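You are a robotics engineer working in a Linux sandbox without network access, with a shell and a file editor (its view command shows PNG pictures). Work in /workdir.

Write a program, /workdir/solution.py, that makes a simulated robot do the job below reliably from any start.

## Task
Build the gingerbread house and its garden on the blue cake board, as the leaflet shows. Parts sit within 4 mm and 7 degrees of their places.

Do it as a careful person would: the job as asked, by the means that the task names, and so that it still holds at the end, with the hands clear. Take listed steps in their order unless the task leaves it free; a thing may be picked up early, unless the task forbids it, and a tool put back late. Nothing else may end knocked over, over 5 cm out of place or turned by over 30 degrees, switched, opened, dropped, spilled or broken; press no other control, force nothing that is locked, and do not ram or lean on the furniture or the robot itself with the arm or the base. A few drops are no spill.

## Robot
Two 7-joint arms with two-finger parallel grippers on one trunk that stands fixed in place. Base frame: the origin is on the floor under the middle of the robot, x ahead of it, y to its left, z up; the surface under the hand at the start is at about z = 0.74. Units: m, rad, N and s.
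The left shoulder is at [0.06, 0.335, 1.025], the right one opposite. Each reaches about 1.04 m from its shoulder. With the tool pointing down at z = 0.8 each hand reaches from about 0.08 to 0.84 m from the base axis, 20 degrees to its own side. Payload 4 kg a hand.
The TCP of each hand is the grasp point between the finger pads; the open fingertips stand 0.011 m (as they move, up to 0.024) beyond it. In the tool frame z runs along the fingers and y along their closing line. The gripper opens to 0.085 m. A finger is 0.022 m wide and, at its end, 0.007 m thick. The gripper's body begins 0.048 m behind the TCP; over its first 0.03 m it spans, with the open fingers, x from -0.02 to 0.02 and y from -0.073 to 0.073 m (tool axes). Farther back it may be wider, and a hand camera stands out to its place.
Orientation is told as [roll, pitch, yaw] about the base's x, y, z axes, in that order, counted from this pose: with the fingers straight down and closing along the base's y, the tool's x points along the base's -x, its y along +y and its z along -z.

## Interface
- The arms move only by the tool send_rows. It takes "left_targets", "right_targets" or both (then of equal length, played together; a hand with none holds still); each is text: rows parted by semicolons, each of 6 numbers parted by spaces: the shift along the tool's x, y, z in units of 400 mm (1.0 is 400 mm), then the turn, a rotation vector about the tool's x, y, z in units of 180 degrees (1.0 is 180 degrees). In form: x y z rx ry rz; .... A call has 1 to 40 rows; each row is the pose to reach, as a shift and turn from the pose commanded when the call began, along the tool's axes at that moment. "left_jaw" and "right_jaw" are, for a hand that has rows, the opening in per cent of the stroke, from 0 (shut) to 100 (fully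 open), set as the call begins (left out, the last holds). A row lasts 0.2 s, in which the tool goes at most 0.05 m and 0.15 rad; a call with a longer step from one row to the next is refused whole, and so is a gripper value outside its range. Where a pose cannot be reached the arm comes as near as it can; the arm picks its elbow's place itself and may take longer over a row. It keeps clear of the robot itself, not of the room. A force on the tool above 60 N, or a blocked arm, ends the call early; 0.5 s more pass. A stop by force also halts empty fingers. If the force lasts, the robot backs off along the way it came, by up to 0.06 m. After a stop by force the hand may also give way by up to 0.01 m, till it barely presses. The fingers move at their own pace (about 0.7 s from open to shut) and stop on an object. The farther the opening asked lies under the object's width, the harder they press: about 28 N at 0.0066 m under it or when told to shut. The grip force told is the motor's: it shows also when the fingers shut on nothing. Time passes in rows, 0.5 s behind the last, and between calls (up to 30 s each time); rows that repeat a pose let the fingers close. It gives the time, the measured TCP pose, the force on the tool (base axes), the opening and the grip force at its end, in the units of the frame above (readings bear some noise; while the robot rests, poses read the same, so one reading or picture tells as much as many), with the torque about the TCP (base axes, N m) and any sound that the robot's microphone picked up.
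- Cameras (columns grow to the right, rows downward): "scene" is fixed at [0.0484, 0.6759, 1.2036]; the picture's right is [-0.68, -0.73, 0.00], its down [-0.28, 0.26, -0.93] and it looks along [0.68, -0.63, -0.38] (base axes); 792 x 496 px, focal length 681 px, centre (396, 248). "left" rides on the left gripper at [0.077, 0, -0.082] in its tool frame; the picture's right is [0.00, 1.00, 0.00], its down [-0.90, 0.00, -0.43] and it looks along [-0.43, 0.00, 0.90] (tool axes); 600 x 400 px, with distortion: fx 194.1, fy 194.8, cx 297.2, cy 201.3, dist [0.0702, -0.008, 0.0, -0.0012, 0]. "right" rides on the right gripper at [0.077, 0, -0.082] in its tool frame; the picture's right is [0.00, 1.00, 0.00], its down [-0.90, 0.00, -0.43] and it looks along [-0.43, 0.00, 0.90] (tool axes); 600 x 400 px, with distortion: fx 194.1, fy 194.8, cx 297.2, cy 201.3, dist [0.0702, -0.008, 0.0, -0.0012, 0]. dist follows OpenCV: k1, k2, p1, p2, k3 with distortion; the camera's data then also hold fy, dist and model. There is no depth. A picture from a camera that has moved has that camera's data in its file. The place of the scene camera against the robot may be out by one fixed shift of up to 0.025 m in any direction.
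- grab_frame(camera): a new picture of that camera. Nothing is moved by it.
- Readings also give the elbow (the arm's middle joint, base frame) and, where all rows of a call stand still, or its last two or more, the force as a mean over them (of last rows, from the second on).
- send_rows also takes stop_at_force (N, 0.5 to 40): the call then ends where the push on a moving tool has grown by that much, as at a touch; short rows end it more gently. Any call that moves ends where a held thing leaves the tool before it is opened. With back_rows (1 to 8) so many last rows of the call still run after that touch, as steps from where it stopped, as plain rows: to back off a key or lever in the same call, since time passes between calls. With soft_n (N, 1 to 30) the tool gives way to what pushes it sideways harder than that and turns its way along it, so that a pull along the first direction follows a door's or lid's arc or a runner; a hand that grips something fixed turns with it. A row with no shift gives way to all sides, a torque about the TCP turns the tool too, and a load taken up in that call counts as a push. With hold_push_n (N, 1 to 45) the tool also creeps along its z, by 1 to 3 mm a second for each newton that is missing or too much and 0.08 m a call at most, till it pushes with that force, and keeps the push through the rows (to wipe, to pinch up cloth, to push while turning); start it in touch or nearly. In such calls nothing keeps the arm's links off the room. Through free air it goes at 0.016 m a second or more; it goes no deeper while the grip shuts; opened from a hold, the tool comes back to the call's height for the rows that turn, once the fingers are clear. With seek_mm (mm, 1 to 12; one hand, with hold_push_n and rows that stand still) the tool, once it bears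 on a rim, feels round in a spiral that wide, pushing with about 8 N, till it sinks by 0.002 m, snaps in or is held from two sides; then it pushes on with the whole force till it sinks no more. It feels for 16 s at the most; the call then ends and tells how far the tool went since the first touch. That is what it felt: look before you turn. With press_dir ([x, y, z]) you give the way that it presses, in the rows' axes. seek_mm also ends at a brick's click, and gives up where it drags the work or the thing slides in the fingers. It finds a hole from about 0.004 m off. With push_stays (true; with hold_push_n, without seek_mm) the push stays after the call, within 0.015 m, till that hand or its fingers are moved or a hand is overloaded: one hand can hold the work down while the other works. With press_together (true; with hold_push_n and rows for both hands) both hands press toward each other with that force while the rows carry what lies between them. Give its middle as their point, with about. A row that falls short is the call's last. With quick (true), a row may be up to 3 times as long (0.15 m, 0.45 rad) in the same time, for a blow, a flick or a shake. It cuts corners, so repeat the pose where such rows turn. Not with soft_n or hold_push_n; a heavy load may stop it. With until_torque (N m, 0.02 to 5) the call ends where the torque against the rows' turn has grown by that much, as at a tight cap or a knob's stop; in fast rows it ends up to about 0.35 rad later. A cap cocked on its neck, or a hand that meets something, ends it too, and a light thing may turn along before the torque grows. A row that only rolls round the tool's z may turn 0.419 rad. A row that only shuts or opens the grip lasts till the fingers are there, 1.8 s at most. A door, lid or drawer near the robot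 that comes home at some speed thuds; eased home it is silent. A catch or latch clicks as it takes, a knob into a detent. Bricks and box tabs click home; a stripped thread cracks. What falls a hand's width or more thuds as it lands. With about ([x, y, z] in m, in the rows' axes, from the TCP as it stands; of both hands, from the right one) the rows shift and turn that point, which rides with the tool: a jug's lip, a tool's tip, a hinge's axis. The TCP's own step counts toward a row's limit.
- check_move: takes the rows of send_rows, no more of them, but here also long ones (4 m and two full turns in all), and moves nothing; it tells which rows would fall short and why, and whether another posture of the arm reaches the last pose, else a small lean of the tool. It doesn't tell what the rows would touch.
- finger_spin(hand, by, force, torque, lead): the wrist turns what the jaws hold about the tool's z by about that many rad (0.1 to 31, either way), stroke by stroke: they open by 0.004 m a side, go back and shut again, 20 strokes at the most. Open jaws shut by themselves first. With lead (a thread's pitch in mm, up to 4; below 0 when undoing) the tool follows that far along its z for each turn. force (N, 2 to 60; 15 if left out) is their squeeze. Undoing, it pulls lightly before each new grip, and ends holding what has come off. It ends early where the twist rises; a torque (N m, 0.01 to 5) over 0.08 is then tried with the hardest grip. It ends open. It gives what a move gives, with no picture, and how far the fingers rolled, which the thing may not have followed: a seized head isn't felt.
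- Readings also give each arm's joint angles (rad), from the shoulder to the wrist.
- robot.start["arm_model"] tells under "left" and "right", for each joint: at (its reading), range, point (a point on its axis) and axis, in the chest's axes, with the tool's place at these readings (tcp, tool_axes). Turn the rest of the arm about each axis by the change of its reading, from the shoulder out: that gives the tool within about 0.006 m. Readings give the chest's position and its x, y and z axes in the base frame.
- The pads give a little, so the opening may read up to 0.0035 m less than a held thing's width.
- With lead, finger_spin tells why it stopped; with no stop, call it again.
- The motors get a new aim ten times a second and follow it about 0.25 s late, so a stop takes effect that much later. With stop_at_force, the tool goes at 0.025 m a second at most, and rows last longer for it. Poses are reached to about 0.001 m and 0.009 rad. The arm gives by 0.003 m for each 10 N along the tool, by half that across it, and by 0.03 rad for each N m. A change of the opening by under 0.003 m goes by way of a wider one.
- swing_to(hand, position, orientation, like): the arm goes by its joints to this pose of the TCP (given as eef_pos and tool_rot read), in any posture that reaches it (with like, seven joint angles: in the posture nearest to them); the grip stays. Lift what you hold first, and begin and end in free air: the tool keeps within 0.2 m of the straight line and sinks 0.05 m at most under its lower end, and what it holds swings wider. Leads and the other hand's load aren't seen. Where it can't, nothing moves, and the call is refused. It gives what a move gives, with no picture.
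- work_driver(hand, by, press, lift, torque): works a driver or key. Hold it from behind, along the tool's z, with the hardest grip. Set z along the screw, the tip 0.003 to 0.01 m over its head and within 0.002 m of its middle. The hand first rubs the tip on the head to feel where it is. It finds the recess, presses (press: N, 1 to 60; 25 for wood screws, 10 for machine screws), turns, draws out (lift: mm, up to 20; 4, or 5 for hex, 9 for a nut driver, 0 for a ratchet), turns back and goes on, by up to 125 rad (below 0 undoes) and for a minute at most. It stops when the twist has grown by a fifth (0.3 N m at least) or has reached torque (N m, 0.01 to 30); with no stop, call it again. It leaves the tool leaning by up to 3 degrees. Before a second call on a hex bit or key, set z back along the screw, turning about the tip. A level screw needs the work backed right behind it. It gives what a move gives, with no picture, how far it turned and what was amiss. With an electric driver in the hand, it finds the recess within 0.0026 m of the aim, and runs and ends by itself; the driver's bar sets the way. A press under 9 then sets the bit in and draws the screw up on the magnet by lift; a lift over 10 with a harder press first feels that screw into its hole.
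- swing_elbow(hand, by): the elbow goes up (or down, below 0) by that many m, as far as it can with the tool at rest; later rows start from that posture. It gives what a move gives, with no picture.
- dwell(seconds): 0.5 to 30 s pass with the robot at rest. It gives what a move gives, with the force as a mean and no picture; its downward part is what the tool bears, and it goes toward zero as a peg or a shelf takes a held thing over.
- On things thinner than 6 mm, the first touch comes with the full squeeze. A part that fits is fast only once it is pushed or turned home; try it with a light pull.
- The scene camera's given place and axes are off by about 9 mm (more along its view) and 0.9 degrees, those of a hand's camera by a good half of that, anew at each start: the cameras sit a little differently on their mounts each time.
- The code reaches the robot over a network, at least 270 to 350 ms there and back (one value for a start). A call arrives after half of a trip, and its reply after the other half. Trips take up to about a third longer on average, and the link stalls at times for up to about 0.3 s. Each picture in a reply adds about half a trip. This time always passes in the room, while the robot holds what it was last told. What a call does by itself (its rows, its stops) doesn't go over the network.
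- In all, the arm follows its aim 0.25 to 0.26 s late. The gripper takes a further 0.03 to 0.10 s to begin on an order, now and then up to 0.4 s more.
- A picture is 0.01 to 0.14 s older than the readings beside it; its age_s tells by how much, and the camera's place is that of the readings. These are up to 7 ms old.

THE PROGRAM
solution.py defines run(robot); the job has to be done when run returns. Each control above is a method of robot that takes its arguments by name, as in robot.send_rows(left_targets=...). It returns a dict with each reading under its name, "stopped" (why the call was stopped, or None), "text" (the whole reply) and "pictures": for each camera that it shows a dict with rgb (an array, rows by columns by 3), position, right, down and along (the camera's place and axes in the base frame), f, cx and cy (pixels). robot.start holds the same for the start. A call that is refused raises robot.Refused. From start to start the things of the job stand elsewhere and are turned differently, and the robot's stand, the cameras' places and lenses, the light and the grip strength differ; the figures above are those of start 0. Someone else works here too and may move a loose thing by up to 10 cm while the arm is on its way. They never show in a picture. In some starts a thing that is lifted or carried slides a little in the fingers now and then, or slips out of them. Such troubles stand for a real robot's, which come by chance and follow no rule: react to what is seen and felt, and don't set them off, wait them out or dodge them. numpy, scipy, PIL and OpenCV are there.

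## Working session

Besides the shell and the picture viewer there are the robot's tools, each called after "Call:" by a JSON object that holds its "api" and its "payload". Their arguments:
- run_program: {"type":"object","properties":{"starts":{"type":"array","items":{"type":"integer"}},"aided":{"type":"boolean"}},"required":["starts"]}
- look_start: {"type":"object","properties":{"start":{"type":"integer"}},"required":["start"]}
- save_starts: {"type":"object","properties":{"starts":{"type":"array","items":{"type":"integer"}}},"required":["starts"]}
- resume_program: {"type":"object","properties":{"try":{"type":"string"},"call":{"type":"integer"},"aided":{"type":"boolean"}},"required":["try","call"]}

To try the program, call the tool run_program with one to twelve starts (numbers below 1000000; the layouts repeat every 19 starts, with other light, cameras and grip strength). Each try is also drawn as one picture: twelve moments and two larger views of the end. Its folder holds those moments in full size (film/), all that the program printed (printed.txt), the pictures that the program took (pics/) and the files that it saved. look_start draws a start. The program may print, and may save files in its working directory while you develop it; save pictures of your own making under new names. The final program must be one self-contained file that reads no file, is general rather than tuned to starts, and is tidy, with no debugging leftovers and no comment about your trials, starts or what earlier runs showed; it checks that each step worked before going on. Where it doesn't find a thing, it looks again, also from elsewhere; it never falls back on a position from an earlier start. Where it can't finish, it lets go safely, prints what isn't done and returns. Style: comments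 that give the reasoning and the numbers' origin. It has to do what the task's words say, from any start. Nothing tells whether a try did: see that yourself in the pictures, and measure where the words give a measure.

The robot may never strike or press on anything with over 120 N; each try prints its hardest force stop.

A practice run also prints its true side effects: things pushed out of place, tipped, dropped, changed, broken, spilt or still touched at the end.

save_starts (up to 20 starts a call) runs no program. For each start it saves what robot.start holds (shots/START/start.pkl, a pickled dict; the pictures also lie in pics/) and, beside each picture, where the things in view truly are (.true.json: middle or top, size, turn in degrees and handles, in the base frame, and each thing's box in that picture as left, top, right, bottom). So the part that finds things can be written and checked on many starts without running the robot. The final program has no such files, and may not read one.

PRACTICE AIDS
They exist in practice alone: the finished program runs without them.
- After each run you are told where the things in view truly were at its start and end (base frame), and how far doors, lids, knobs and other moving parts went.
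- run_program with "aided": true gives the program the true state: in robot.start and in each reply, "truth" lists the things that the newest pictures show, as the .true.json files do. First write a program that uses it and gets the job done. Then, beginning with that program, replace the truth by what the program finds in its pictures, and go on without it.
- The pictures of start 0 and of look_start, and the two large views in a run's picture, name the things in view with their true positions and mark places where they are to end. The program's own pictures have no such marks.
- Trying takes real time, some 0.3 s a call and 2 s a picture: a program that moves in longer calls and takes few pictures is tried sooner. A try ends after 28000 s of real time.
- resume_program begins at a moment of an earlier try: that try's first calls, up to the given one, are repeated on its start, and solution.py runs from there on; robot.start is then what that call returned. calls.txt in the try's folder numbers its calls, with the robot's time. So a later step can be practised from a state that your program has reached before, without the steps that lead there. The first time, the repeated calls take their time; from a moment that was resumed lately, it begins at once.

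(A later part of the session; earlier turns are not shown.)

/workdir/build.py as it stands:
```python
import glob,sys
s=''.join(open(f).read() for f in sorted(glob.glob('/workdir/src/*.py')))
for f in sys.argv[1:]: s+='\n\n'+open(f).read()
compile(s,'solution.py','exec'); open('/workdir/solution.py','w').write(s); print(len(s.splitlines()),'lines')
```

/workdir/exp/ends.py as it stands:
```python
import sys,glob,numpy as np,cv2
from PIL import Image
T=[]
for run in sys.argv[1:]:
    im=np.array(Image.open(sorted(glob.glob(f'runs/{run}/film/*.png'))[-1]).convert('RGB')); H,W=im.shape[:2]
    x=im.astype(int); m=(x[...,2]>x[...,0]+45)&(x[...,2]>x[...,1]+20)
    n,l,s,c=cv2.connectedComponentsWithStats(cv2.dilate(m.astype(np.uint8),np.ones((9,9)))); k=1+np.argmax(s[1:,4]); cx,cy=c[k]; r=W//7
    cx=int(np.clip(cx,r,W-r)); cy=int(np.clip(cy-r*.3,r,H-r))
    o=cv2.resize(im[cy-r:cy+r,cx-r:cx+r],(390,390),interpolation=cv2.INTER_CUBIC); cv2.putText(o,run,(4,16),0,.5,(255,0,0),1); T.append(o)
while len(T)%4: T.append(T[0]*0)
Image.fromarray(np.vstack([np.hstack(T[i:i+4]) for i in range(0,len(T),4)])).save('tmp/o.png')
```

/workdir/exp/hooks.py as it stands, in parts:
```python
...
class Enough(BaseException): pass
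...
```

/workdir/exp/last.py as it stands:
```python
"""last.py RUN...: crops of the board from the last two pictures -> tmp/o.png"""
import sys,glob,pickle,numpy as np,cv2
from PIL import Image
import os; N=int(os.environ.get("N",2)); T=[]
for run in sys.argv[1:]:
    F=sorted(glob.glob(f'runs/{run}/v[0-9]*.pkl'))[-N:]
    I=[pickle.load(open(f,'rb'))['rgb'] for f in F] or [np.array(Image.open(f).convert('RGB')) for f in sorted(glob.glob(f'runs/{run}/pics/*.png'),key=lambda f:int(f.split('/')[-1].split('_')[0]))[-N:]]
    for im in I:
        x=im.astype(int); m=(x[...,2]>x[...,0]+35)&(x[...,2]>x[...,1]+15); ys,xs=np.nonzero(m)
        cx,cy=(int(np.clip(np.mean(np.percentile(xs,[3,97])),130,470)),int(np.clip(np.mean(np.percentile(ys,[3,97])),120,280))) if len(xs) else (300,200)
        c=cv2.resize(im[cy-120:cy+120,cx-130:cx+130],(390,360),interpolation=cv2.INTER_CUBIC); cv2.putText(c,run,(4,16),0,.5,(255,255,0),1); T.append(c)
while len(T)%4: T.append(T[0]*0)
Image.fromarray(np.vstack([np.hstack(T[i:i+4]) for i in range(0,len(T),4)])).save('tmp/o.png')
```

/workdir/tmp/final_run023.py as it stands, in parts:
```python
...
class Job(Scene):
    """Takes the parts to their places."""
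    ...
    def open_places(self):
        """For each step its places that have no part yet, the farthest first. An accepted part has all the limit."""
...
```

```bash
cd /workdir; cat src/40_search.py; cat runs/024_start103/printed.txt; grep -n "KIT" -A6 src/20_shapes.py | head -40; grep -n "def blocks" -A28 src/20_shapes.py
```

```text
# -------------------------------------------------------------------------------------- search

def find_leaflet(views, table):
    """The leaflet as a body, from features of its print that two pictures share; None if too few do."""
    points = [np.zeros((0, 3))]
    for one, other in itertools.combinations(views, 2):
        pairs = cv2.BFMatcher().knnMatch(one.features[1], other.features[1], 2)
        pairs = np.array([(a.queryIdx, a.trainIdx) for a, b in pairs if a.distance < .8 * b.distance])
        if len(pairs):
            eyes = one.camera[:3, 3], other.camera[:3, 3]
            rays = one.rays(one.features[0][pairs[:, 0]]), other.rays(other.features[0][pairs[:, 1]])
            across = np.cross(*rays)
            depths = [dot(np.cross(eyes[1] - eyes[0], ray), across) / (dot(across, across) + 1e-9)
                      for ray in rays[::-1]]
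            a, b = (eye + depth[:, None] * ray for eye, depth, ray in zip(eyes, depths, rays))
            points.append((a + b)[(norm(a - b, axis=1) < 12) & (norm(across, axis=1) > .2) & (depths[0] > 100)] / 2)
    points = np.vstack(points) - table * Z
    points = points[(points[:, 2] > 25) & (points[:, 2] < 260) & (norm(points, axis=1) < 1300)]
    if len(points) < 40:
        return None
    # Slid down a slope of 60 degrees, the card's points fall on the line of its foot.
    turns = spin(np.arange(-45, 45, .5))
    local = carried(inv(turns), points)
    feet = local[..., 0] - local[..., 2] / np.tan(np.radians(60))
    levels = np.arange(500, 1200, 2)
    votes = [np.convolve(np.histogram(foot, levels)[0], np.hanning(11), 'same') for foot in feet]
    way, level = np.unravel_index(np.argmax(votes), np.shape(votes))
    on = np.abs(feet[way] - levels[level]) < 10
    ends = np.sort(local[way, on, 1])[[1, -2]] if on.sum() > 30 else (0, 0)
    # The print is 385 mm wide, with a margin of 20. What is not seen of it may lie on either side.
    return leaflet(turns[way] @ shift((np.median(feet[way, on]), np.mean(ends), table)),
                   max(410 - np.ptp(ends) / 2, 215)) if 280 < np.ptp(ends) < 430 else None


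def leaflet(foot, half):
    """A card of size A3 that leans back at 60 degrees from the middle of its foot."""
    return Body(Shape('leaflet', [Prism([(0, 0), (230, 0), (152, 263)], 1, -half, half)], cell=3), foot)


# How far a pixel of each look (columns) speaks for a surface (rows). At a half it says nothing
# either way: icing lies on biscuit, and parts stand on the board and the racks.
LIKE = np.array([[1, .5, .5, 0, 0, 0, .6], [.7, 1, 0, 0, 0, 0, 0], [0, 0, 1, 0, 0, 0, .5], [.5, .5, .5, 1, 0, 0, .3],
                 [.7, .5, .5, 0, 1, 0, .3], [0, 0, 0, 0, 0, .55, .45], [.4, 0, 0, 0, 0, 0, .6], [0] * 7], np.float32)
TELLING = 2 * LIKE.max(1) - 1       # the most that a surface can say; white says little on a white table


class Witness:
    """Judges poses of a shape by the colours that the pictures have where it would be."""

    def __init__(self, shape, views, bodies, holder=None):
        self.shape = shape
        self.sights = [(view, inv(view.camera) @ view.tools.get(holder, np.eye(4)), view.unexplained(bodies))
                       for view in views]

    def judge(self, poses, count=600, hides=None):
        """For each pose the area (square pixels) that speaks for it less that against it, and the most that could."""
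        at, normal, look, each = self.shape.sample(count)
        gain, shown = np.zeros((2, len(poses)))
        for view, eye, free in self.sights:
            into = (eye @ poses).astype(np.float32)
            seen = carried(into, at)
            facing = -np.einsum('nij,ni->nj', into[:, :3, :3], into[:, :3, 3]) @ normal.T - dot(at, normal)
            which, patch = np.nonzero(facing > 0)
            seen = seen[which, patch]
            pixels, inside = view.pixels(seen)
            u, v = ((pixels.T + .5) * inside).astype(int)
            area = (inside & free[v, u]) * facing[which, patch] * each * view.arm.lens['f'] ** 2
            area /= dot(seen, seen) ** 1.5
            if hides:
                area *= ~view.hidden(carried(view.camera, seen), hides, hands=False)
            gain += np.bincount(which, area * (view.likes[v, u, look[patch]] / 127.5 - 1), len(poses))
            shown += np.bincount(which, area * TELLING[look[patch]], len(poses))
        return gain, shown

    def spots(self, look, points):
        """Which points have this look in the pictures that show them, of which there must be two."""
        votes, seen = np.zeros((2, len(points)))
        for view, eye, free in self.sights:
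            pixels, inside = view.pixels(carried(eye.astype(np.float32), points.astype(np.float32)))
            u, v = (pixels[inside].T + .5).astype(int)
            votes[inside] += free[v, u] * cv2.dilate(view.looks[look], np.ones((3, 3)))[v, u] / 255
            seen[inside] += free[v, u]
        return (votes > 1.5) & (votes > .65 * seen)

    def climb(self, poses, floor=-np.inf, keep=50):
        """Improves the best of the poses by ever smaller random steps; returns the best few."""
        flat = self.shape in BASES

        def score(tried, count):
            gain = self.judge(tried, count)[0]
            sunk = floor - 3 - carried(tried, self.shape.sample(100)[0])[..., 2].min(1)
            return gain - np.abs(gain) * ramp(sunk, 0, 10)

        middle = shift(self.shape.middle)
        poses = poses[np.argsort(-score(poses, 100))[:keep]]
        for size in np.geomspace(.3, .02, 8 if flat else 14):
            steps = RANDOM.normal(size=(len(poses), 400 // keep, 6)) * size * np.repeat((.6 * self.shape.radius, 1), 3)
            steps *= (RANDOM.random(steps.shape) < .6) * ((1, 1, 0, 0, 0, 1) if flat else 1)
            steps[:, 0] = 0
            tried = poses[:, None] @ middle @ untwist(steps.reshape(-1, 6)).reshape(len(poses), -1, 4, 4) @ inv(middle)
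            scores = score(tried.reshape(-1, 4, 4), 100 if size > .1 else 300).reshape(len(poses), -1)
            poses = tried[np.arange(len(poses)), scores.argmax(1)][np.argsort(-scores.max(1))]
            keep = max(6, round(keep * .8))
            poses = poses[:keep]
        return poses


def nearest_views(views, point, count):
    """The views that have the point in plain sight, the nearest first."""
    showing = [view for view in views
               if view.pixels(carried(inv(view.camera), point[None]))[1][0] and not view.hidden(point[None], [])[0]]
    return sorted(showing, key=lambda view: norm(view.camera[:3, 3] - point))[:count]


def guesses(shape, look, spots, count=2000):
    """Random poses that put a patch of this look on one of the spots: upright, lying, or any way."""
    rests = np.array([np.eye(4), spin(90, X), spin(-90, X), spin(90, Y)])[RANDOM.integers(4, size=count)]
    leans = turn(RANDOM.normal(size=(count, 3)) * RANDOM.choice((.02, .2, 1), (count, 1)))
    turns = spin(RANDOM.uniform(0, 360, count)) @ (np.eye(4) if shape in BASES else leans @ rests)
    at, normal, looks, _ = shape.sample(600)
    anchors = RANDOM.choice(at[(looks == look) & ((normal[:, 2] > .9) | (shape not in BASES))], count)
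    return shift(RANDOM.choice(spots, count)) @ turns @ shift(-anchors)


def sightings(shape, views, bodies, low, high, floor):
    """Yields, for the largest unexplained blobs of the shape's colour between two corners, the
    poses that explain the blob best and the views that show it."""
    look = RED if shape is ROOF else shape.solids[0].face
    grid = np.stack(np.meshgrid(*map(np.arange, low, high, (6, 6, 6))), -1)
    spots = Witness(shape, views, bodies).spots(look, grid.reshape(-1, 3)).reshape(grid.shape[:3])
    blobs = ndimage.label(ndimage.maximum_filter(spots, 5 if shape in BASES else 3))[0] * spots
    sizes = np.bincount(blobs[spots])
    for blob in np.argsort(-sizes)[:4]:
        if sizes[blob] > sizes.max() / (4 if shape in BASES else 20):
            points = grid[blobs == blob]
            near = nearest_views(views, np.median(points, axis=0), 5)
            if len(near) > 1:
                yield Witness(shape, near, bodies).climb(guesses(shape, look, points), floor), near


def credit(body, views, bodies):
    """How well the pictures bear out a body's pose: its colours' share for less against, and its area."""
    others = [other for other in bodies if other is not body]
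    hides = [body] + [other for other in others if other.shape in BASES]
    gain, shown = Witness(body.shape, views, others, body.arm).judge(body.pose[None], hides=hides)
    return gain[0] / max(shown[0], 1), shown[0]


def stick_scores(views, body, bodies, ways):
    """For each way from a lollipop's ball, the length (pixels) over which the pictures show a stick there.

    A stick is a white stripe that differs from what lies on either side of it, if only by its
    shading. Where there is plainly none, a third of the length counts against the way.
    """
    scores = np.zeros(len(ways))
    for view in views:
        into = inv(view.camera) @ body.place(view)
        ball, axes = carried(into, LOLLIPOP.keys)[1], ways @ into[:3, :3].T
        points = ball + np.arange(14, 51, 3)[:, None, None] * axes
        pixels, inside = view.pixels(points)
        lengths = norm(view.pixels(points + 3 * axes)[0] - pixels, axis=-1)
        u, v = np.moveaxis((pixels + .5) * inside[..., None], -1, 0).astype(int)
        clear = inside & view.unexplained([])[v, u] & (norm(np.cross(unit(points), ball), axis=-1) > 14.5)
        clear[clear] = ~view.hidden(carried(view.camera, points[clear]), bodies, hands=False)
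        beside = 3 + 1.7 * norm(points, axis=-1, keepdims=True) / view.arm.lens['f']
        across, blue = unit(np.cross(axes, points)), view.rgb[..., 2].astype(np.float32)
        stripes = [view.pixels(points + by * across)[0].astype(np.float32) for by in (-beside, -1.5, 0, 1.5, beside)]
        left, *middle, right = (cv2.remap(blue, stripe, None, cv2.INTER_LINEAR) for stripe in stripes)
        bright, dark = np.max(middle, 0), np.min(middle, 0)
        contrast = np.maximum(bright - np.maximum(left, right), np.minimum(left, right) - dark)
        shows = view.looks[WHITE, v, u] / 255 * ramp(contrast, 4, 20) * ramp(dark / (bright + 1), .4, .6)
        scores += np.sum(lengths * clear * (4 * shows - 1) / 3, 0)
    return scores


def stick_fits(ball, bodies, ways):
    """Which ways from a lollipop's ball lead neither into the table nor into a thing; a base's rings are hollow."""
    points = carried(ball.place(), LOLLIPOP.keys[1] + np.array([25, 37, 49])[:, None, None] * ways)
    fixed = [body for body in bodies if body.arm is None]
    fits = points[..., 2] > min(carried(body.pose, body.shape.corners)[:, 2].min() for body in fixed) - 1
    for body in fixed:
        local = carried(inv(body.pose), points)
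        fits &= (body.shape.distance(local) > -1) | (local[..., 2] > -1) & (body.shape in BASES)
    return fits.all(0)


def find_stick(body, views, bodies):
    """Turns a lollipop about its ball if the stick points elsewhere than thought; returns False if no way is borne out.

    Beads and icing are white stripes too, so another way must be far better than the expected ones.
    """
    others = [other for other in bodies if other is not body]
    ball = Body(BALL, body.pose, body.doubt)
    ball.arm = body.arm
    if not measure(ball, views, others):
        return True
    ways = directions(4000)
    scores = np.where(stick_fits(ball, others, ways) | bool(body.arm), stick_scores(views, ball, others, ways), -99)
    expected = scores[ways[:, 2] < -np.cos(.25)].max()
    if scores.max() < max(12, 30 + 3 * expected):
        return expected > -4
    centre = shift(LOLLIPOP.keys[1])
    body.pose = ball.pose @ centre @ frame(-ways[scores.argmax()], X) @ inv(centre)
    body.doubt = body.doubt + seen_from(centre, spreads(0, .1))
    return True


def measure(body, views, bodies, hint=None):
    """Fits a body to the pictures, near where it is thought to be; returns whether they bear it out.

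    The fit is tried with a short and a long reach for the edges, from the hinted pose and, unless
    most edges are found, from those of many likely poses that agree best with the colours.
    An unlikely result must be up to a third better than a likely one.
    """
    if body.shape is LOLLIPOP and not find_stick(body, views, bodies):
        return False
    known, best, result = (body.pose, body.doubt), (0, 0), None

    def starts():
        yield known[0], (2, 2, 2)
        yield (known[0], (6, 4, 3, 2, 2)) if hint is None else (hint, (3, 2, 2))
        if best[1] < .65:
            steps = RANDOM.multivariate_normal(np.zeros(6), known[1], 3000) * RANDOM.choice((1, 2, 5), (3000, 1))
            poses = known[0] @ untwist(steps)
            witness = Witness(body.shape, views, [other for other in bodies if other is not body], body.arm)
            for at in poses[np.argsort(-witness.judge(poses, 100)[0])[:4]]:
                yield at, (5, 3, 2, 2)

    for start, reaches in starts():
        body.pose, body.doubt = known
        shown, share = fit(views, [body], bodies, reaches, start=start)[0]
        colours, moved = credit(body, views, bodies)[0], twist(inv(known[0]) @ body.pose)
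        worth = share * (1 + min(colours, 1)) * (1 - ramp(np.sqrt(moved @ inv(known[1]) @ moved), 1.5, 4.5) / 4)
        if shown > 12 and share > .4 and colours > .1 and worth > 1.03 * best[0]:
            best, result = (worth, share), (body.pose, body.doubt)
    body.pose, body.doubt = result or known
    return result is not None


def search(shape, views, bodies, low, high, floor):
    """Looks for a part between two corners; returns it as a body, or None."""
    if shape is LOLLIPOP:
        ball = search(BALL, views, bodies, low, high, floor)
        found = ball and Body(LOLLIPOP, shift(ball.middle() - LOLLIPOP.keys[1]), spreads(2, .05))
        if found:
            measure(found, nearest_views(views, ball.middle(), 5), bodies)
        return found
    best, found = 0, None
    for poses, near in sightings(shape, views, bodies, low, high, floor):
        poses = [at for k, at in enumerate(poses) if all(shape.apart(at, other) > 4 for other in poses[:k])]
        # Half a turn leaves a roof panel as it was, but swaps the zigs and zags of its icing.
        for at in poses + [at @ ROOF.alike[1] for at in poses if shape is ROOF]:
            body = Body(shape, at, spreads(4, .1))
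            shown, share = fit(near, [body], bodies, (5, 4, 3, 2))[0]
            colours, area = credit(body, near, bodies)
            if shown > 12 and share > .4 and colours > .25 and share * colours * area ** .2 > best:
                best, found = share * colours * area ** .2, body
    return found


def search_base(shape, views, bodies, table):
    """Looks for the board or a rack on the table; returns it as a body, or None."""
    top = table - shape.box[0, 2]
    best, found = 0, None
    for poses, near in sightings(shape, views, bodies, (250, -750, top), (1050, 750, top + 1), -np.inf):
        # The slabs are nearly square, so each quarter turn is tried; beads or packed parts tell the right one.
        centre = shift(shape.solids[0].box.mean(0))
        for quarter in spin([0, 90, 180, 270]):
            body = Body(shape, poses[0] @ centre @ quarter @ inv(centre), spreads((15, 15, 1), (.002, .002, .08)))
            _, share = fit(near, [body], bodies, (12, 8, 6, 4, 3, 2))[0]
            packed = [credit(Body(part, body.pose @ at), near, bodies)[0] for part, at in PACKED.get(shape, ())]
            worth = share * max(credit(body, near, bodies)[0], 0) * (1 + np.mean(packed or [0]))
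            if worth > max(best, .1):
                best, found = worth, body
    return found
Trouble: the fingers shut to 0.3 mm on the roof panel, not 15.9.
Trouble: the wall is no longer where it was.
Trouble: the roof panel is no longer where it was.
Trouble: the roof panel is no longer where it was.
Trouble: the roof panel is no longer where it was.
Trouble: the roof panel is no longer where it was.
Trouble: the roof panel is no longer where it was.
Trouble: there is no room to put the roof panel aside.
Trouble: there is no room to put the roof panel aside.
Trouble: there is no room to put the roof panel aside.
Trouble: there is no room to put the roof panel aside.
Trouble: the fingers shut to 0.0 mm on the roof panel, not 7.0.
Trouble: there is no room to put the roof panel aside.
Trouble: there is no room to put the roof panel aside.
Not in place: wall, roof panel, roof panel, chimney, forked tree half, forked tree half, pointed tree half, pointed tree half, lollipop, lollipop, fence, gate, fence.
142:    def blocks(self, eye, points):
143-        """Which lines from the eye to the points pass through the shape."""
144-        rays = points - eye + 1e-9
145-        lengths = norm(rays, axis=1)
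146-        near, far = (self.box[0] - eye) / rays, (self.box[1] - eye) / rays
147-        enter = np.maximum(np.minimum(near, far).max(1), 40 / lengths)      # from outside the camera's case
148-        leave = np.minimum(np.maximum(near, far).min(1), 1 - 1.5 / lengths)
149-        counts = np.maximum(np.ceil((leave - enter) * lengths / (2 * self.cell)), 0).astype(int)
150-        ray = np.repeat(np.arange(len(points)), counts)
151-        share = (np.arange(len(ray)) - (np.cumsum(counts) - counts)[ray] + .5) / counts[ray]
152-        tried = eye + rays[ray] * (enter[ray] + share * (leave - enter)[ray])[:, None]
153-        return np.bincount(ray[self.distance(tried) < -.6 * self.cell], minlength=len(points)) > 0
154-
155-    def lines(self, step):
156-        """Icing on the first solid's faces: places, tangents, normals and lengths."""
157-        plate = self.solids[0]
158-        for line, sides in self.icing:
159-            flat, tangent, length = along(line, step)
160-            for sign in sides:
161-                yield plate.lift(flat, plate.ends[sign > 0] + sign * .5), plate.lift(tangent), sign * Y, length
162-
163-    @cached_property
164-    def edges(self):
165-        rows = [group for solid in self.solids if solid.face != PLAIN for group in solid.edges(self.step)]
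166-        rows += [(at, tangent, normal, NONE, 0, LINE, ICING, ICING) for at, tangent, normal, _ in self.lines(self.step)]
167-        return table_of(rows, 'at3', 'tangent3', 'first3', 'second3', 'radius', 'kind', 'look', 'other')
168-
169-    @lru_cache(None)
170-    def patches(self, step, icing=True):
```

```bash
cd /workdir; cat exp/hooks.py; cat exp/dall.sh; cat exp/drop.py | head -60; python exp/ends.py 024_start105 024_start106 024_start1005 024_start2016 024_start30004 024_start500001 024_start777777
```

```text
# ---- practice hooks
import time, pickle, os, traceback, resource, functools
np.set_printoptions(suppress=True,linewidth=220,precision=2)
_F=None; _T0=time.time(); _N=[0,0,0.]; _STORE={}
def log(*a):
    global _F
    _F=_F or open('log.txt','w')
    _F.write('[%d r%.0f c%.0f s%.0f] '%(_N[0],time.time()-_T0,time.process_time(),_N[2])+' '.join(map(str,a))+'\n'); _F.flush()
class Enough(BaseException): pass
def print(*a):
    log('PRINT',*a); _STORE['tr']=_STORE.get('tr',0)+1
    if _STORE['tr']>TROUBLES: raise Enough()
TROUBLES,MINUTES=16,140
def ps(m): return '%s z%s x%s'%(m[:3,3].round(1),m[:3,2],m[:3,0])
def tw(m): return (twist(m)*np.repeat((1,57.3),3)).round(1)
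def _chk(h,k):
    j=_STORE['job']; a=j.arms[h=='right']; P=a.aim@untwist(np.array([x.split() for x in k[h+'_targets'].split(';')],float)*np.repeat((400,np.pi),3))
    log('ROOM',a.room(P,j.things(),j.table).round().T.tolist(),'elbow off',[norm(x.elbow-x.bones(x.tool)[0]).round() for x in j.arms],a.joints)
    pickle.dump((h,P,[(x.tool,x.joints,x.elbow) for x in j.arms]),open('chk%d.pkl'%_N[0],'wb'))
class Spy:
    def __init__(s,r): s.r=r; s.start=r.start; s.Refused=r.Refused
    def __getattr__(s,n):
        def f(**k):
            if time.time()-_T0>60*MINUTES: raise Enough()
            try: r=getattr(s.r,n)(**k)
            except s.Refused as e: log('REFUSED',n,e); raise
            _N[0]+=1; _N[2]=r.get('time',_N[2])
            h=k.get('hand') or k.get('camera') or ('left' if 'left_targets' in k else 'right')
            if n=='grab_frame': _STORE['truth']=r.get('truth')
            elif n=='check_move':
                if str(r.get(h+' hand would fall short')).startswith('row'): log('CHECK',r['text']); _chk(h,k)
            else:
                snd=[l for l in r['text'].split('\n') if 'sound' in l.lower() or 'thud' in l]
                log('   .',n,h,str(k.get(h+'_targets','')).count(';')+1,{a:np.round(b,2).tolist() for a,b in k.items() if 'targets' not in a and a!='hand'} or '',np.array(r[h+'_eef_pos'])*1000,'q',np.array(r[h+'_joint angles']),'F',r[h+'_ft_force'],'w',r[h+'_width'],(r['stopped'] or '')[-150:],snd or '')
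            return r
        return f
_pic=Arm.picture
def _picture(s):
    v=_pic(s); v.n=_N[1]; _N[1]+=1
    pickle.dump(dict(arm=s.name,tools={a.name:t for a,t in v.tools.items()},widths={a.name:a.width for a in v.tools},rgb=v.rgb,mounts={a.name:a.mount.pose for a in v.tools},white=np.nanmedian(s.whites,axis=0),truth=_STORE.get('truth'),
        bodies=snap()),open('v%03d.pkl'%v.n,'wb'))
    log('  pic',v.n,s.name); return v
Arm.picture=_picture
def snap():
    j=_STORE['job']; return [(b.shape.name,b.pose,b.arm and b.arm.name,b.shape.box) for b in j.bodies]
def save_state():
    j=_STORE['job']
    pickle.dump(dict(bodies=snap(),doubts=[b.doubt for b in j.bodies],table=j.table,mounts={a.name:a.mount.pose for a in j.arms},whites={a.name:a.whites for a in j.arms},bias={a.name:a.bias for a in j.arms},n=list(_N),lens=_STORE['lens']),open('state%04d.pkl'%_N[0],'wb'))
def begin(robot,cls,state=None):
    r=Spy(robot)
    if state:
        p=pickle.load(open(state,'rb')); r.start=dict(r.start); r.start['pictures']=p['lens']; r.start.setdefault('chest position',[0,0,1.025]); r.start.setdefault('arm_model',pickle.load(open('/workdir/runs/006_start4/log.pkl','rb'))['start']['arm_model']); _N[:]=p['n']
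    j=_STORE['job']=cls(r); _STORE['lens']={h:{k:(v if k!='rgb' else np.zeros((400,600,0))) for k,v in r.start['pictures'][h].items()} for h in('left','right')}
    pickle.dump(_STORE['lens'],open('lens.pkl','wb'))
    if state:
        A={a.name:a for a in j.arms}; named={s.name:s for s in PARTS+[BOARD,RACK,TRAY]}
        for h,a in A.items(): a.mount.pose=p['mounts'][h]; a.whites=p['whites'][h]; a.bias=p['bias'][h]; a.read(r.start)
        for (name,at,arm,box),d in zip(p['bodies'],p['doubts']):
            b=leaflet(at,box[1,1]) if name=='leaflet' else Body(named[name],at,d)
            if arm: b.arm=A[arm]; A[arm].held=b
            j.bodies.append(b)
        j.board=j.bodies[0]; j.first_place=j.board.pose[:3,3]+40*X; j.table=p['table']; j.known=True
    return j
def finish():
    j=_STORE['job']
    log('SEATS',[(b.shape.name[:6],round(float(j.misfit(b,b.seat)),2)) for b in j.parts() if b.seat is not None])
    log('END; open',[s.name for s,_ in sum(j.open_places(),[])],'memory MB',resource.getrusage(0).ru_maxrss//1024); pickle.dump(dict(bodies=snap(),table=j.table,mounts={a.name:a.mount.pose for a in j.arms}),open('end.pkl','wb'))
def wrap(cls,name,show=lambda a,r:'',before=None):
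    f=getattr(cls,name) if cls else globals()[name]
    def g(*a,**k):
        t=time.process_time()
        if before: before(a)
        r=f(*a,**k)
        m=show(a,r)
        if m is not None: log(name,*(m if isinstance(m,tuple) else (m,)),'(%.1fs)'%(time.process_time()-t))
        return r
    setattr(cls,name,g) if cls else globals().__setitem__(name,g)
wrap(None,'search',lambda a,r:(a[0].name,r and ps(r.pose)))
wrap(None,'search_base',lambda a,r:(a[0].name,r and ps(r.pose)))
wrap(None,'find_leaflet',lambda a,r:(len(a[0]),r and (ps(r.pose),r.shape.box[1,1])))
wrap(Scene,'calibrate',lambda a,r:(r,ps(a[0].board.pose),[twist(inv(MOUNT)@x.mount.pose)*np.repeat((1,1000),3) for x in a[0].arms]))
wrap(Arm,'route',lambda a,r:None if r else (a[0].name,'NONE',ps(a[1])))
wrap(None,'fit',lambda a,r:_STORE.__setitem__('fit',r))
wrap(None,'measure',lambda a,r:(a[0].shape.name,r,[v.n for v in a[1]],'moved',tw(inv(_STORE['was'])@a[0].pose),'blur %.2f'%blur_of(a[0].shape,a[0].doubt),'fit %d %.2f'%_STORE['fit'][0],'credit %.2f %d'%credit(a[0],a[1],a[2])),lambda a:_STORE.__setitem__('was',a[0].pose))
wrap(Scene,'follow',lambda a,r:(a[1].shape.name,r,[v.n for v in a[2]],'moved',tw(inv(_STORE['was'])@a[1].pose),np.array(_STORE['fit']).ravel()),lambda a:_STORE.__setitem__('was',a[1].pose))
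def _aud(a):
    c=[(credit(b,a[1],a[0].bodies),b.shape.name) for b in a[0].parts()]; c=[(n,round(float(x),2),int(y)) for (x,y),n in c if x<.15 and y>100]
    if c: log('audit',[v.n for v in a[1]],c)
wrap(Scene,'audit',lambda a,r:None,_aud)
wrap(Job,'choose',lambda a,r:(a[1].name,'%.1f'%r[0],r[2].name))
wrap(Job,'take',lambda a,r:('got %.1f'%a[1].width),lambda a:log('TAKE',a[1].name,a[2].shape.name,'w%.1f'%a[4],'at',a[3][:3,3].round(),'z',a[3][:3,2],'y',a[3][:3,1].round(1),'lean %.0f'%np.degrees(np.arccos(-(a[2].place()@a[3])[2,2])),'wider',a[5:6],'HANDOVER' if a[2].arm else '',a[2].middle().round()))
def _mis(a):
    j=a[0]; b=a[1].held
    if b.arm is a[1] and b.shape is not BOARD:
        pl=min((p for st in STEPS for s,p in st if s is b.shape),key=lambda p:j.misfit(b,p)); _STORE['put']=b,pl; log('RELEASE',b.shape.name,_err(j,b,pl))
def _err(j,b,pl):
    e=inv(j.board.pose@pl@b.shape.alike)@b.place(); e=e[np.argmin(norm(twist(e)[:,3:],axis=1))]; return '%.2f %s'%(j.misfit(b,pl),tw(e))
wrap(Job,'let_go',lambda a,r:None,_mis)
wrap(Job,'put',lambda a,r:None if a[1].held or not a[3:] or not a[3] else ('SITS',_STORE['put'][0].shape.name,_err(a[0],*_STORE['put'])),lambda a:log('PUT',a[1].name,a[1].held.shape.name,a[2][:3,3]))
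wrap(Job,'advance',lambda a,r:None,lambda a:(a[0].arms[0].call('dwell',seconds=.5) if os.environ.get('X') else None,save_state()))
wrap(Job,'draw_board',lambda a,r:ps(a[0].board.pose) if r else None)
wrap(Job,'easiest',lambda a,r:(a[1].shape.name,len(a[2][0]),'%.1f'%r[0],r[2].arm.name))
wrap(Job,'hemmer',lambda a,r:(r and r.shape.name,))
wrap(Job,'aside',lambda a,r:(a[1].shape.name,ps(a[0].board.pose@r)))
wrap(Arm,'unbend',lambda a,r:(a[0].name,a[0].joints))
wrap(Arm,'swing',lambda a,r:(a[0].name,a[0].joints))
wrap(Job,'recount',lambda a,r:'done',lambda a:log('RECOUNT',a[1].round()))
def run(robot,state=None):
    j=begin(robot,Job,state)
    try:
        j.build(); j.finish()
    except BaseException: log(traceback.format_exc())
    finish()
#!/bin/bash
export OMP_NUM_THREADS=1 OPENBLAS_NUM_THREADS=1
cd /workdir; echo "$@" | tr ' ' '\n' | xargs -P2 -I{} sh -c 'V=1 timeout 400 python exp/dry.py {} > tmp/d{}.txt 2>&1'
for n in "$@"; do grep -H -E 'TROUBLE|== done|Error|HANDOVER|cost (inf|[4-9]\.)|choose (inf|[0-9][0-9]|[7-9]\.)' tmp/d$n.txt | cut -c5-170 | head -12; done
# ---- practice only: the hand lets go of some parts in mid-carry, to exercise the recovery
TROUBLES,MINUTES=45,135
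_RS=np.random.default_rng((int(time.time()*1e3)+os.getpid())%2**31); _D={'seen':set(),'armed':False}
_pick0=Job.pick
def _pick1(s,*a,**k):
    n=len(sum(s.open_places(),[])); r=_pick0(s,*a,**k)
    if n not in _D['seen']: _D['seen'].add(n); _D['armed']=_RS.random()<.27
    return r
Job.pick=_pick1
_travel0=Arm.travel
def _travel1(s,legs):
    if s.held and _D['armed'] and s.held.shape is not BOARD:
        _D['armed']=False; cut=_RS.integers(sum(map(len,legs)))+1; part=[]
        for leg in legs:
            if cut>0: part.append(leg[:cut])
            cut-=len(leg)
        if _travel0(s,part):
            log('DROP',s.held.shape.name,s.held.middle().round()); s.jaws(s.width+12); s.jaws(0)
            raise Trouble('harness: still held')
        return False
    return _travel0(s,legs)
Arm.travel=_travel1
```

View /workdir/tmp/o.png

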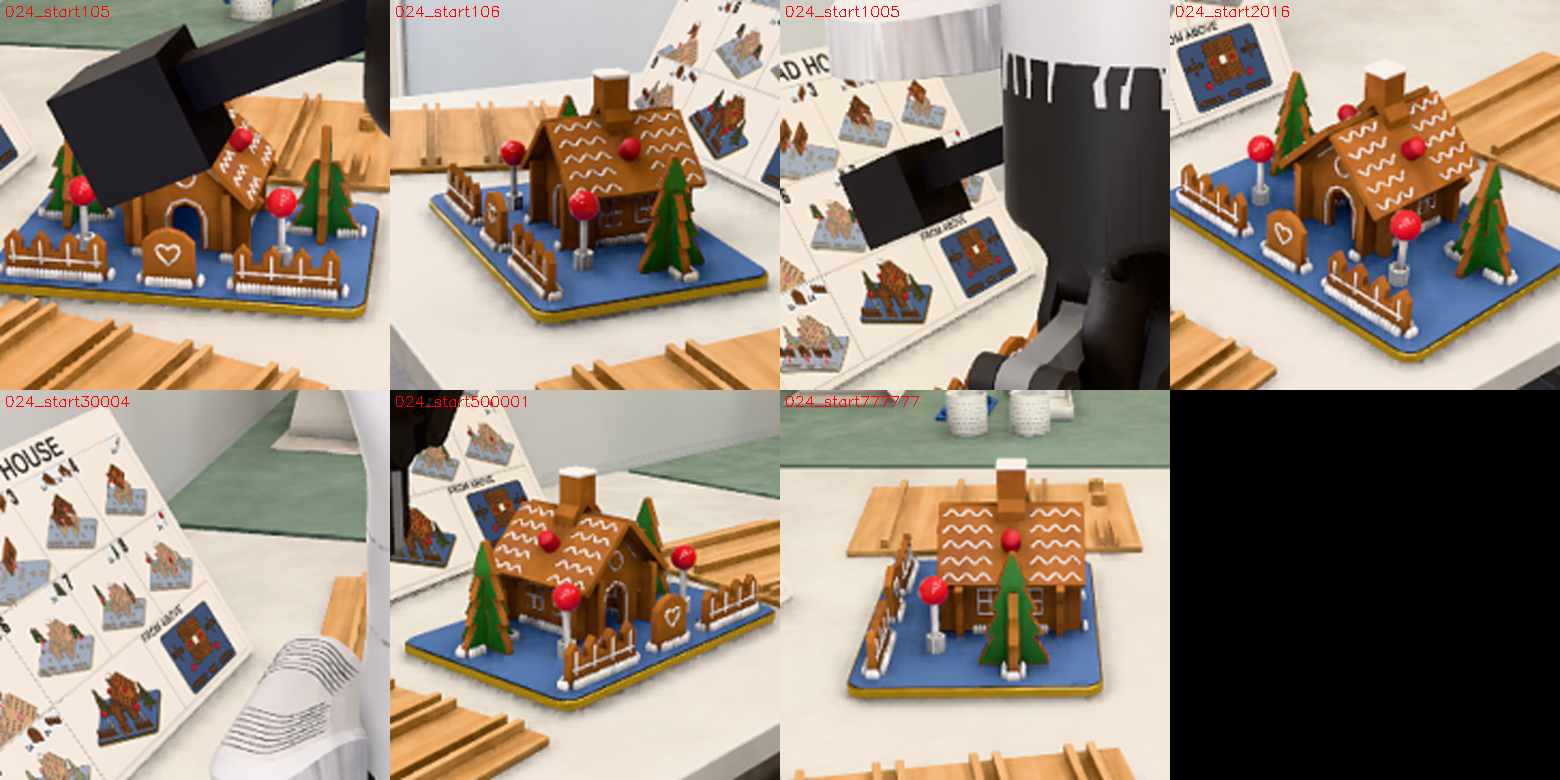

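```bash
cd /workdir; N=2 python exp/last.py 024_start105 024_start1005 024_start30004 024_start777777
cat > exp/toroof.py <<'E'
# ---- practice only: end once both roof panels sit
TROUBLES=3
_adv0=Job.advance
def _adv1(s):
    if len(sum(s.open_places(),[]))<=10: raise Enough()
    return _adv0(s)
Job.advance=_adv1
E
python build.py exp/hooks.py exp/toroof.py
```

```text
2480 lines
```

View /workdir/tmp/o.png

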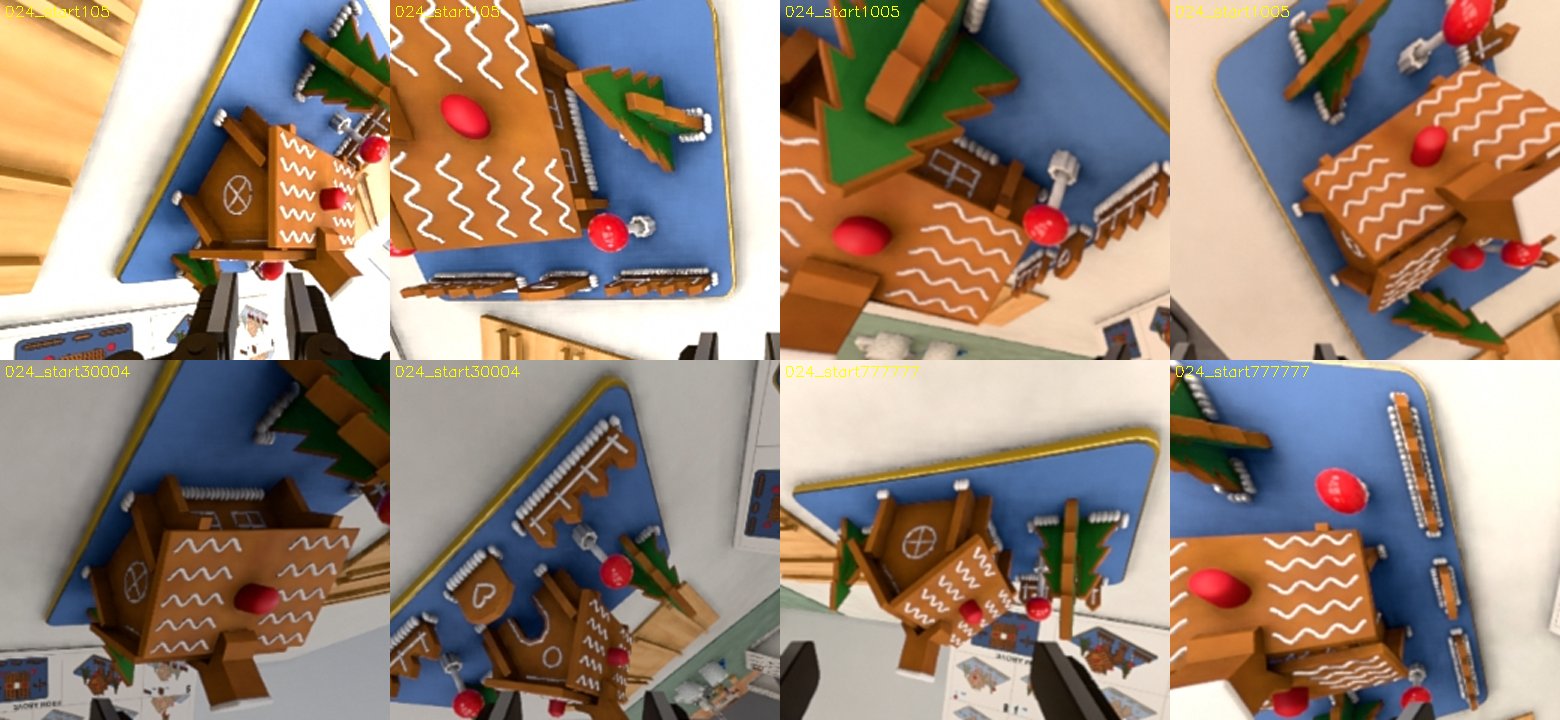

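Call:
{"api": "run_program", "payload": {"starts": [103], "aided": true}}

```text
start 103: the program ran to its end; ended at 851 s after 582 calls; force stops 0; side effects: gh roof1 is still touched; picture: runs/025_start103/film.png
truly, at the start (base frame, m): blue cake board middle [0.672, 0.027, 0.752], turned -88.0 degrees; gingerbread door gable middle [0.69, 0.284, 0.797], turned -95.0 degrees; gingerbread window gable middle [0.755, 0.277, 0.797], turned -95.0 degrees; gingerbread wall middle [0.561, 0.296, 0.776], turned -95.0 degrees; forked tree half middle [0.574, 0.43, 0.78], turned -95.0 degrees; pointed tree half middle [0.703, 0.418, 0.795], turned -95.0 degrees; gingerbread fence middle [0.589, -0.225, 0.766], turned -87.0 degrees; gingerbread roof panel middle [0.691, -0.321, 0.77], turned 109.0 degrees; lollipop middle [0.841, -0.425, 0.748], turned 146.0 degrees; gingerbread wall middle [0.626, 0.29, 0.776], turned -95.0 degrees; forked tree half middle [0.639, 0.424, 0.78], turned -95.0 degrees; pointed tree half middle [0.768, 0.412, 0.795], turned -95.0 degrees; gingerbread fence middle [0.597, -0.349, 0.766], turned -87.0 degrees; gingerbread roof panel middle [0.594, -0.474, 0.756], turned 58.0 degrees; lollipop middle [0.675, -0.211, 0.761], turned -49.0 degrees; gingerbread gate middle [0.518, -0.203, 0.77], turned -87.0 degrees
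truly, at the end (base frame, m): blue cake board middle [0.672, 0.027, 0.752], turned -88.0 degrees; gingerbread door gable middle [0.655, 0.027, 0.801], turned -88.0 degrees; gingerbread window gable middle [0.739, 0.029, 0.801], turned 92.0 degrees; gingerbread wall middle [0.698, -0.008, 0.78], turned -178.0 degrees; forked tree half middle [0.574, 0.43, 0.78], turned -95.0 degrees; pointed tree half middle [0.703, 0.418, 0.795], turned -95.0 degrees; gingerbread fence middle [0.589, -0.225, 0.766], turned -87.0 degrees; gingerbread roof panel middle [0.698, -0.008, 0.831], turned 92.0 degrees; lollipop middle [0.841, -0.425, 0.748], turned 146.0 degrees; gingerbread wall middle [0.696, 0.064, 0.78], turned -178.0 degrees; forked tree half middle [0.639, 0.424, 0.78], turned -95.0 degrees; pointed tree half middle [0.768, 0.412, 0.795], turned -95.0 degrees; gingerbread fence middle [0.597, -0.349, 0.766], turned -87.0 degrees; gingerbread roof panel middle [0.53, -0.283, 0.838], turned -137.0 degrees; lollipop middle [0.675, -0.211, 0.761], turned -49.0 degrees; gingerbread gate middle [0.518, -0.203, 0.77], turned -87.0 degrees
```

```bash
cd /workdir; cp tmp/final_run023.py solution.py; grep -v -E '^\[[^]]*\]    \.|  pic' runs/025_start103/log.txt | cut -c1-230 | awk '/TAKE.*roof/{f=1} f' | head -150
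```

```text
[289 r486 c54 s443] TAKE right roof panel w15.8 at [ 0. 31. -0.] z [-0. -1.  0.] y [-1.  0. -0.] lean 0 wider (np.float64(0.0),)  [ 691. -321.  770.]
[298 r494 c54 s453] measure roof panel True [55] moved [ 0.5 -0.5 -0.5  0.3 -0.1  0.1] blur 0.78 fit 277 0.92 credit 0.86 9501 (0.1s)
[306 r501 c54 s464] take got 16.1 (0.7s)
[307 r502 c54 s466] PUT right roof panel [30.3 25.  72.7]
[317 r517 c55 s480] measure roof panel True [56, 57] moved [-0.1  0.1  0.4 -0.6  0.   0.1] blur 0.53 fit 462 0.64 credit 0.73 12538 (0.4s)
[317 r517 c55 s480] audit [56, 57] [('pointed tree half', 0.14, 358), ('pointed tree half', -0.22, 330)]
[317 r517 c56 s480] follow cake board True [56, 57] moved [0.3 0.6 0.5 0.  0.  0.2] [463.     0.79] (0.0s)
[325 r529 c56 s490] follow cake board True [58, 59] moved [-0.4 -0.1  0.1  0.  -0.   0.2] [468.     0.77] (0.1s)
[325 r529 c56 s490] measure roof panel True [58, 59] moved [-0.1 -0.4  0.1 -0.1  0.1 -0.3] blur 0.55 fit 469 0.73 credit 0.77 6551 (0.2s)
[325 r529 c56 s490] RELEASE roof panel 0.18 [-0.6 -0.1 -0.4 -0.   0.1  0. ]
[329 r534 c56 s495] follow cake board True [60, 61] moved [ 0.5  0.   0.   0.   0.  -0.1] [505.    0.8] (0.1s)
[329 r535 c57 s495] audit [60, 61] [('pointed tree half', -0.15, 314)]
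[329 r535 c57 s495] measure roof panel True [60, 61] moved [ 0.2 -0.7  0.1 -0.  -0.1  0.3] blur 0.55 fit 565 0.88 credit 0.76 5725 (0.1s)
[329 r535 c57 s495] put SITS roof panel 0.23 [-0.3 -0.8 -0.3 -0.1  0.   0.3] (2.5s)
[329 r535 c57 s495] choose roof panel 12.7 right (0.2s)
[329 r535 c57 s495] TAKE right roof panel w75.0 at [  0. -12.  20.] z [ 0.  1. -0.] y [-1. -0. -0.] lean 4 wider (np.float64(0.0),)  [ 594. -473.  738.]
[339 r545 c58 s508] measure roof panel True [63] moved [ 0.4 -0.4  0.  -0.   0.1  0. ] blur 0.89 fit 132 0.98 credit 0.84 13826 (0.1s)
[347 r552 c58 s520] take got 74.8 (0.7s)
[348 r555 c58 s522] choose roof panel 4.6 left (0.4s)
[362 r576 c59 s544] measure roof panel True [64, 65] moved [ 0.1 -0.5 -0.2  0.2 -0.   1.3] blur 0.57 fit 371 0.28 credit 0.76 30767 (0.5s)
[362 r576 c59 s544] TAKE left roof panel w15.9 at [15. 28.  4.] z [-0.84 -0.5  -0.22] y [-0.3 -0.   1. ] lean 62 wider () HANDOVER [ 522. -120.  814.]
[374 r599 c60 s562] measure roof panel True [67] moved [-0.2  0.1 -0.   0.1 -0.1 -0.1] blur 1.39 fit 111 0.72 credit 0.58 3275 (0.1s)
[380 r614 c60 s573] PRINT Trouble: the fingers shut to 0.0 mm on the roof panel, not 15.9.
[381 r616 c60 s574] RECOUNT [ 522. -120.  813.]
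[402 r665 c60 s605] follow cake board True [68, 69] moved [ 0.3 -0.2 -0.2 -0.  -0.  -0.3] [632.     0.89] (0.1s)
[402 r665 c60 s605] follow tray True [70, 68] moved [-1.3  1.4 -0.1 -0.   0.  -0.2] [172.     0.87] (0.0s)
[402 r665 c60 s605] measure wall True [68, 69] moved [-0.3  0.2 -0.2  0.3  0.1 -0.2] blur 1.99 fit 42 0.79 credit 0.88 136 (0.1s)
[402 r665 c61 s605] measure door gable True [68, 69] moved [ 0.4  0.6 -0.8  0.3 -0.5 -0.3] blur 1.04 fit 197 0.75 credit 0.70 1428 (0.1s)
[402 r665 c61 s605] measure window gable True [68] moved [ 0.6 -0.2 -0.1  0.  -0.8 -0.2] blur 2.12 fit 53 0.77 credit 0.84 550 (0.1s)
[402 r665 c61 s605] measure fence True [70, 68] moved [ 0.9 -1.3 -0.2 -1.1 -0.   0.2] blur 1.38 fit 124 0.82 credit 0.76 950 (0.1s)
[402 r665 c61 s605] measure chimney True [69, 70] moved [-0.3  0.4 -0.4 -0.7  0.4 -0. ] blur 1.23 fit 177 0.76 credit 0.94 635 (0.1s)
[402 r666 c61 s605] recount done (1.1s)
[402 r666 c61 s605] choose roof panel 4.9 left (0.3s)
[420 r704 c62 s630] measure roof panel True [71, 72] moved [0.1 0.2 0.7 0.1 0.2 0.2] blur 0.65 fit 312 0.51 credit 0.70 27570 (0.5s)
[420 r704 c62 s630] TAKE left roof panel w15.9 at [15. 28.  4.] z [-0.84 -0.5  -0.22] y [ 0.3  0.  -1. ] lean 62 wider () HANDOVER [ 507. -383.  812.]
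[439 r745 c63 s658] measure roof panel False [74] moved [-0. -0. -0. -0.  0.  0.] blur 2.12 fit 281 0.36 credit 0.62 5855 (0.2s)
[447 r761 c63 s671] PRINT Trouble: the fingers shut to 0.1 mm on the roof panel, not 15.9.
[448 r763 c63 s672] RECOUNT [ 507. -383.  812.]
[496 r853 c64 s732] measure gate True [75, 76] moved [ 0.9 -0.9  0.5  0.1  0.3  0.7] blur 1.16 fit 50 0.80 credit 0.80 668 (0.1s)
[496 r853 c64 s732] measure fence True [75, 76] moved [-0.1  0.  -0.4  0.2 -0.8 -0.2] blur 1.03 fit 172 0.77 credit 0.73 1456 (0.1s)
[496 r853 c64 s732] measure fence True [75, 77, 76] moved [ 0.6 -0.7  1.3  0.3  0.9  0.6] blur 0.94 fit 216 0.77 credit 0.81 1757 (0.1s)
[496 r853 c64 s732] measure chimney True [76, 77, 75] moved [ 0.2  0.2  0.7 -0.1 -0.5 -0.1] blur 0.63 fit 272 0.69 credit 0.82 2337 (0.1s)
[496 r853 c64 s732] recount done (1.1s)
[496 r854 c64 s732] choose roof panel 4.9 left (0.3s)
[513 r890 c65 s758] measure roof panel True [78, 79] moved [ 0.1  0.2  0.1  0.  -0.2 -0. ] blur 0.58 fit 302 0.24 credit 0.61 25007 (0.4s)
[513 r890 c65 s758] TAKE left roof panel w15.9 at [15. 28.  4.] z [-0.84 -0.5  -0.22] y [-0.3 -0.   1. ] lean 56 wider () HANDOVER [ 542. -415.  825.]
[520 r904 c66 s767] measure roof panel True [81] moved [-0.4 -0.6  0.1 -0.2  0.2 -0.2] blur 1.18 fit 115 0.77 credit 0.62 3537 (0.1s)
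[528 r921 c66 s780] PRINT Trouble: the fingers shut to 0.0 mm on the roof panel, not 15.9.
[529 r922 c66 s782] RECOUNT [ 542. -415.  825.]
[548 r956 c66 s805] follow tray True [83, 84, 82] moved [ 0.  -1.7 -0.9  0.1  0.   0.1] [214.     0.81] (0.1s)
[548 r956 c67 s805] measure gate True [83, 82, 84] moved [ 0.6  1.2  0.3 -0.8 -0.1 -0. ] blur 1.37 fit 60 0.43 credit 0.75 1030 (0.4s)
[548 r956 c67 s805] measure fence True [83, 84] moved [0.4 2.2 0.2 1.2 0.3 0.3] blur 1.17 fit 81 0.80 credit 0.69 1192 (0.1s)
[548 r957 c67 s805] measure fence True [83, 84, 82] moved [ 0.6  0.8  0.9 -1.1 -0.6 -0.9] blur 0.96 fit 208 0.68 credit 0.75 2183 (0.1s)
[548 r957 c67 s805] measure chimney True [82, 83] moved [-0.   0.2 -0.4  0.2  0.1  0.8] blur 0.92 fit 190 0.79 credit 0.88 837 (0.1s)
[548 r957 c67 s805] recount done (1.3s)
[548 r957 c67 s805] choose roof panel 5.4 left (0.3s)
[576 r1017 c68 s844] measure roof panel False [85, 86] moved [-0.  0.  0. -0. -0. -0.] blur 13.19 fit 393 0.10 credit 0.77 27220 (0.5s)
[579 r1024 c69 s847] measure roof panel False [85, 86, 87] moved [-0.  0.  0. -0. -0. -0.] blur 13.19 fit 702 0.14 credit 0.75 32595 (0.5s)
[582 r1032 c70 s850] measure roof panel False [85, 86, 87, 88] moved [-0.  0.  0. -0. -0. -0.] blur 13.19 fit 995 0.16 credit 0.76 40683 (0.7s)
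[582 r1032 c70 s850] PRINT Trouble: the roof panel is not seen where it should be.
[582 r1032 c70 s850] Traceback (most recent call last):
  File "solution.py", line 2322, in build
    if self.advance():
       ~~~~~~~~~~~~^^
  File "solution.py", line 2479, in _adv1
    return _adv0(s)
  File "solution.py", line 2431, in g
    r=f(*a,**k)
  File "solution.py", line 2295, in advance
    self.bring(likes, place)
    ~~~~~~~~~~^^^^^^^^^^^^^^
  File "solution.py", line 2189, in bring
    return self.hand_over(arm, meeting.grips[k], meeting.widths[k])
           ~~~~~~~~~~~~~~^^^^^^^^^^^^^^^^^^^^^^^^^^^^^^^^^^^^^^^^^^
  File "solution.py", line 2094, in hand_over
    self.inspect(taker, body, .7, [giver.picture()])
    ~~~~~~~~~~~~^^^^^^^^^^^^^^^^^^^^^^^^^^^^^^^^^^^^
  File "solution.py", line 1715, in inspect
    raise Trouble(f'the {body.shape.name} is not seen where it should be', body.middle())
<run_path>.Trouble: the roof panel is not seen where it should be

During handling of the above exception, another exception occurred:

Traceback (most recent call last):
  File "solution.py", line 2469, in run
    j.build(); j.finish()
    ~~~~~~~^^
  File "solution.py", line 2331, in build
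    print(f'Trouble: {error}.')
    ~~~~~^^^^^^^^^^^^^^^^^^^^^^
  File "solution.py", line 2370, in print
    if _STORE['tr']>TROUBLES: raise Enough()
                              ^^^^^^^^^^^^^^
<run_path>.Enough

[582 r1032 c70 s850] SEATS [('wall', 0.18), ('wall', 0.16), ('door g', 0.48), ('window', 0.15), ('roof p', 0.23)]
[582 r1032 c70 s850] END; open ['roof panel', 'chimney', 'forked tree half', 'forked tree half', 'pointed tree half', 'pointed tree half', 'lollipop', 'lollipop', 'fence', 'gate', 'fence'] memory MB 372
```

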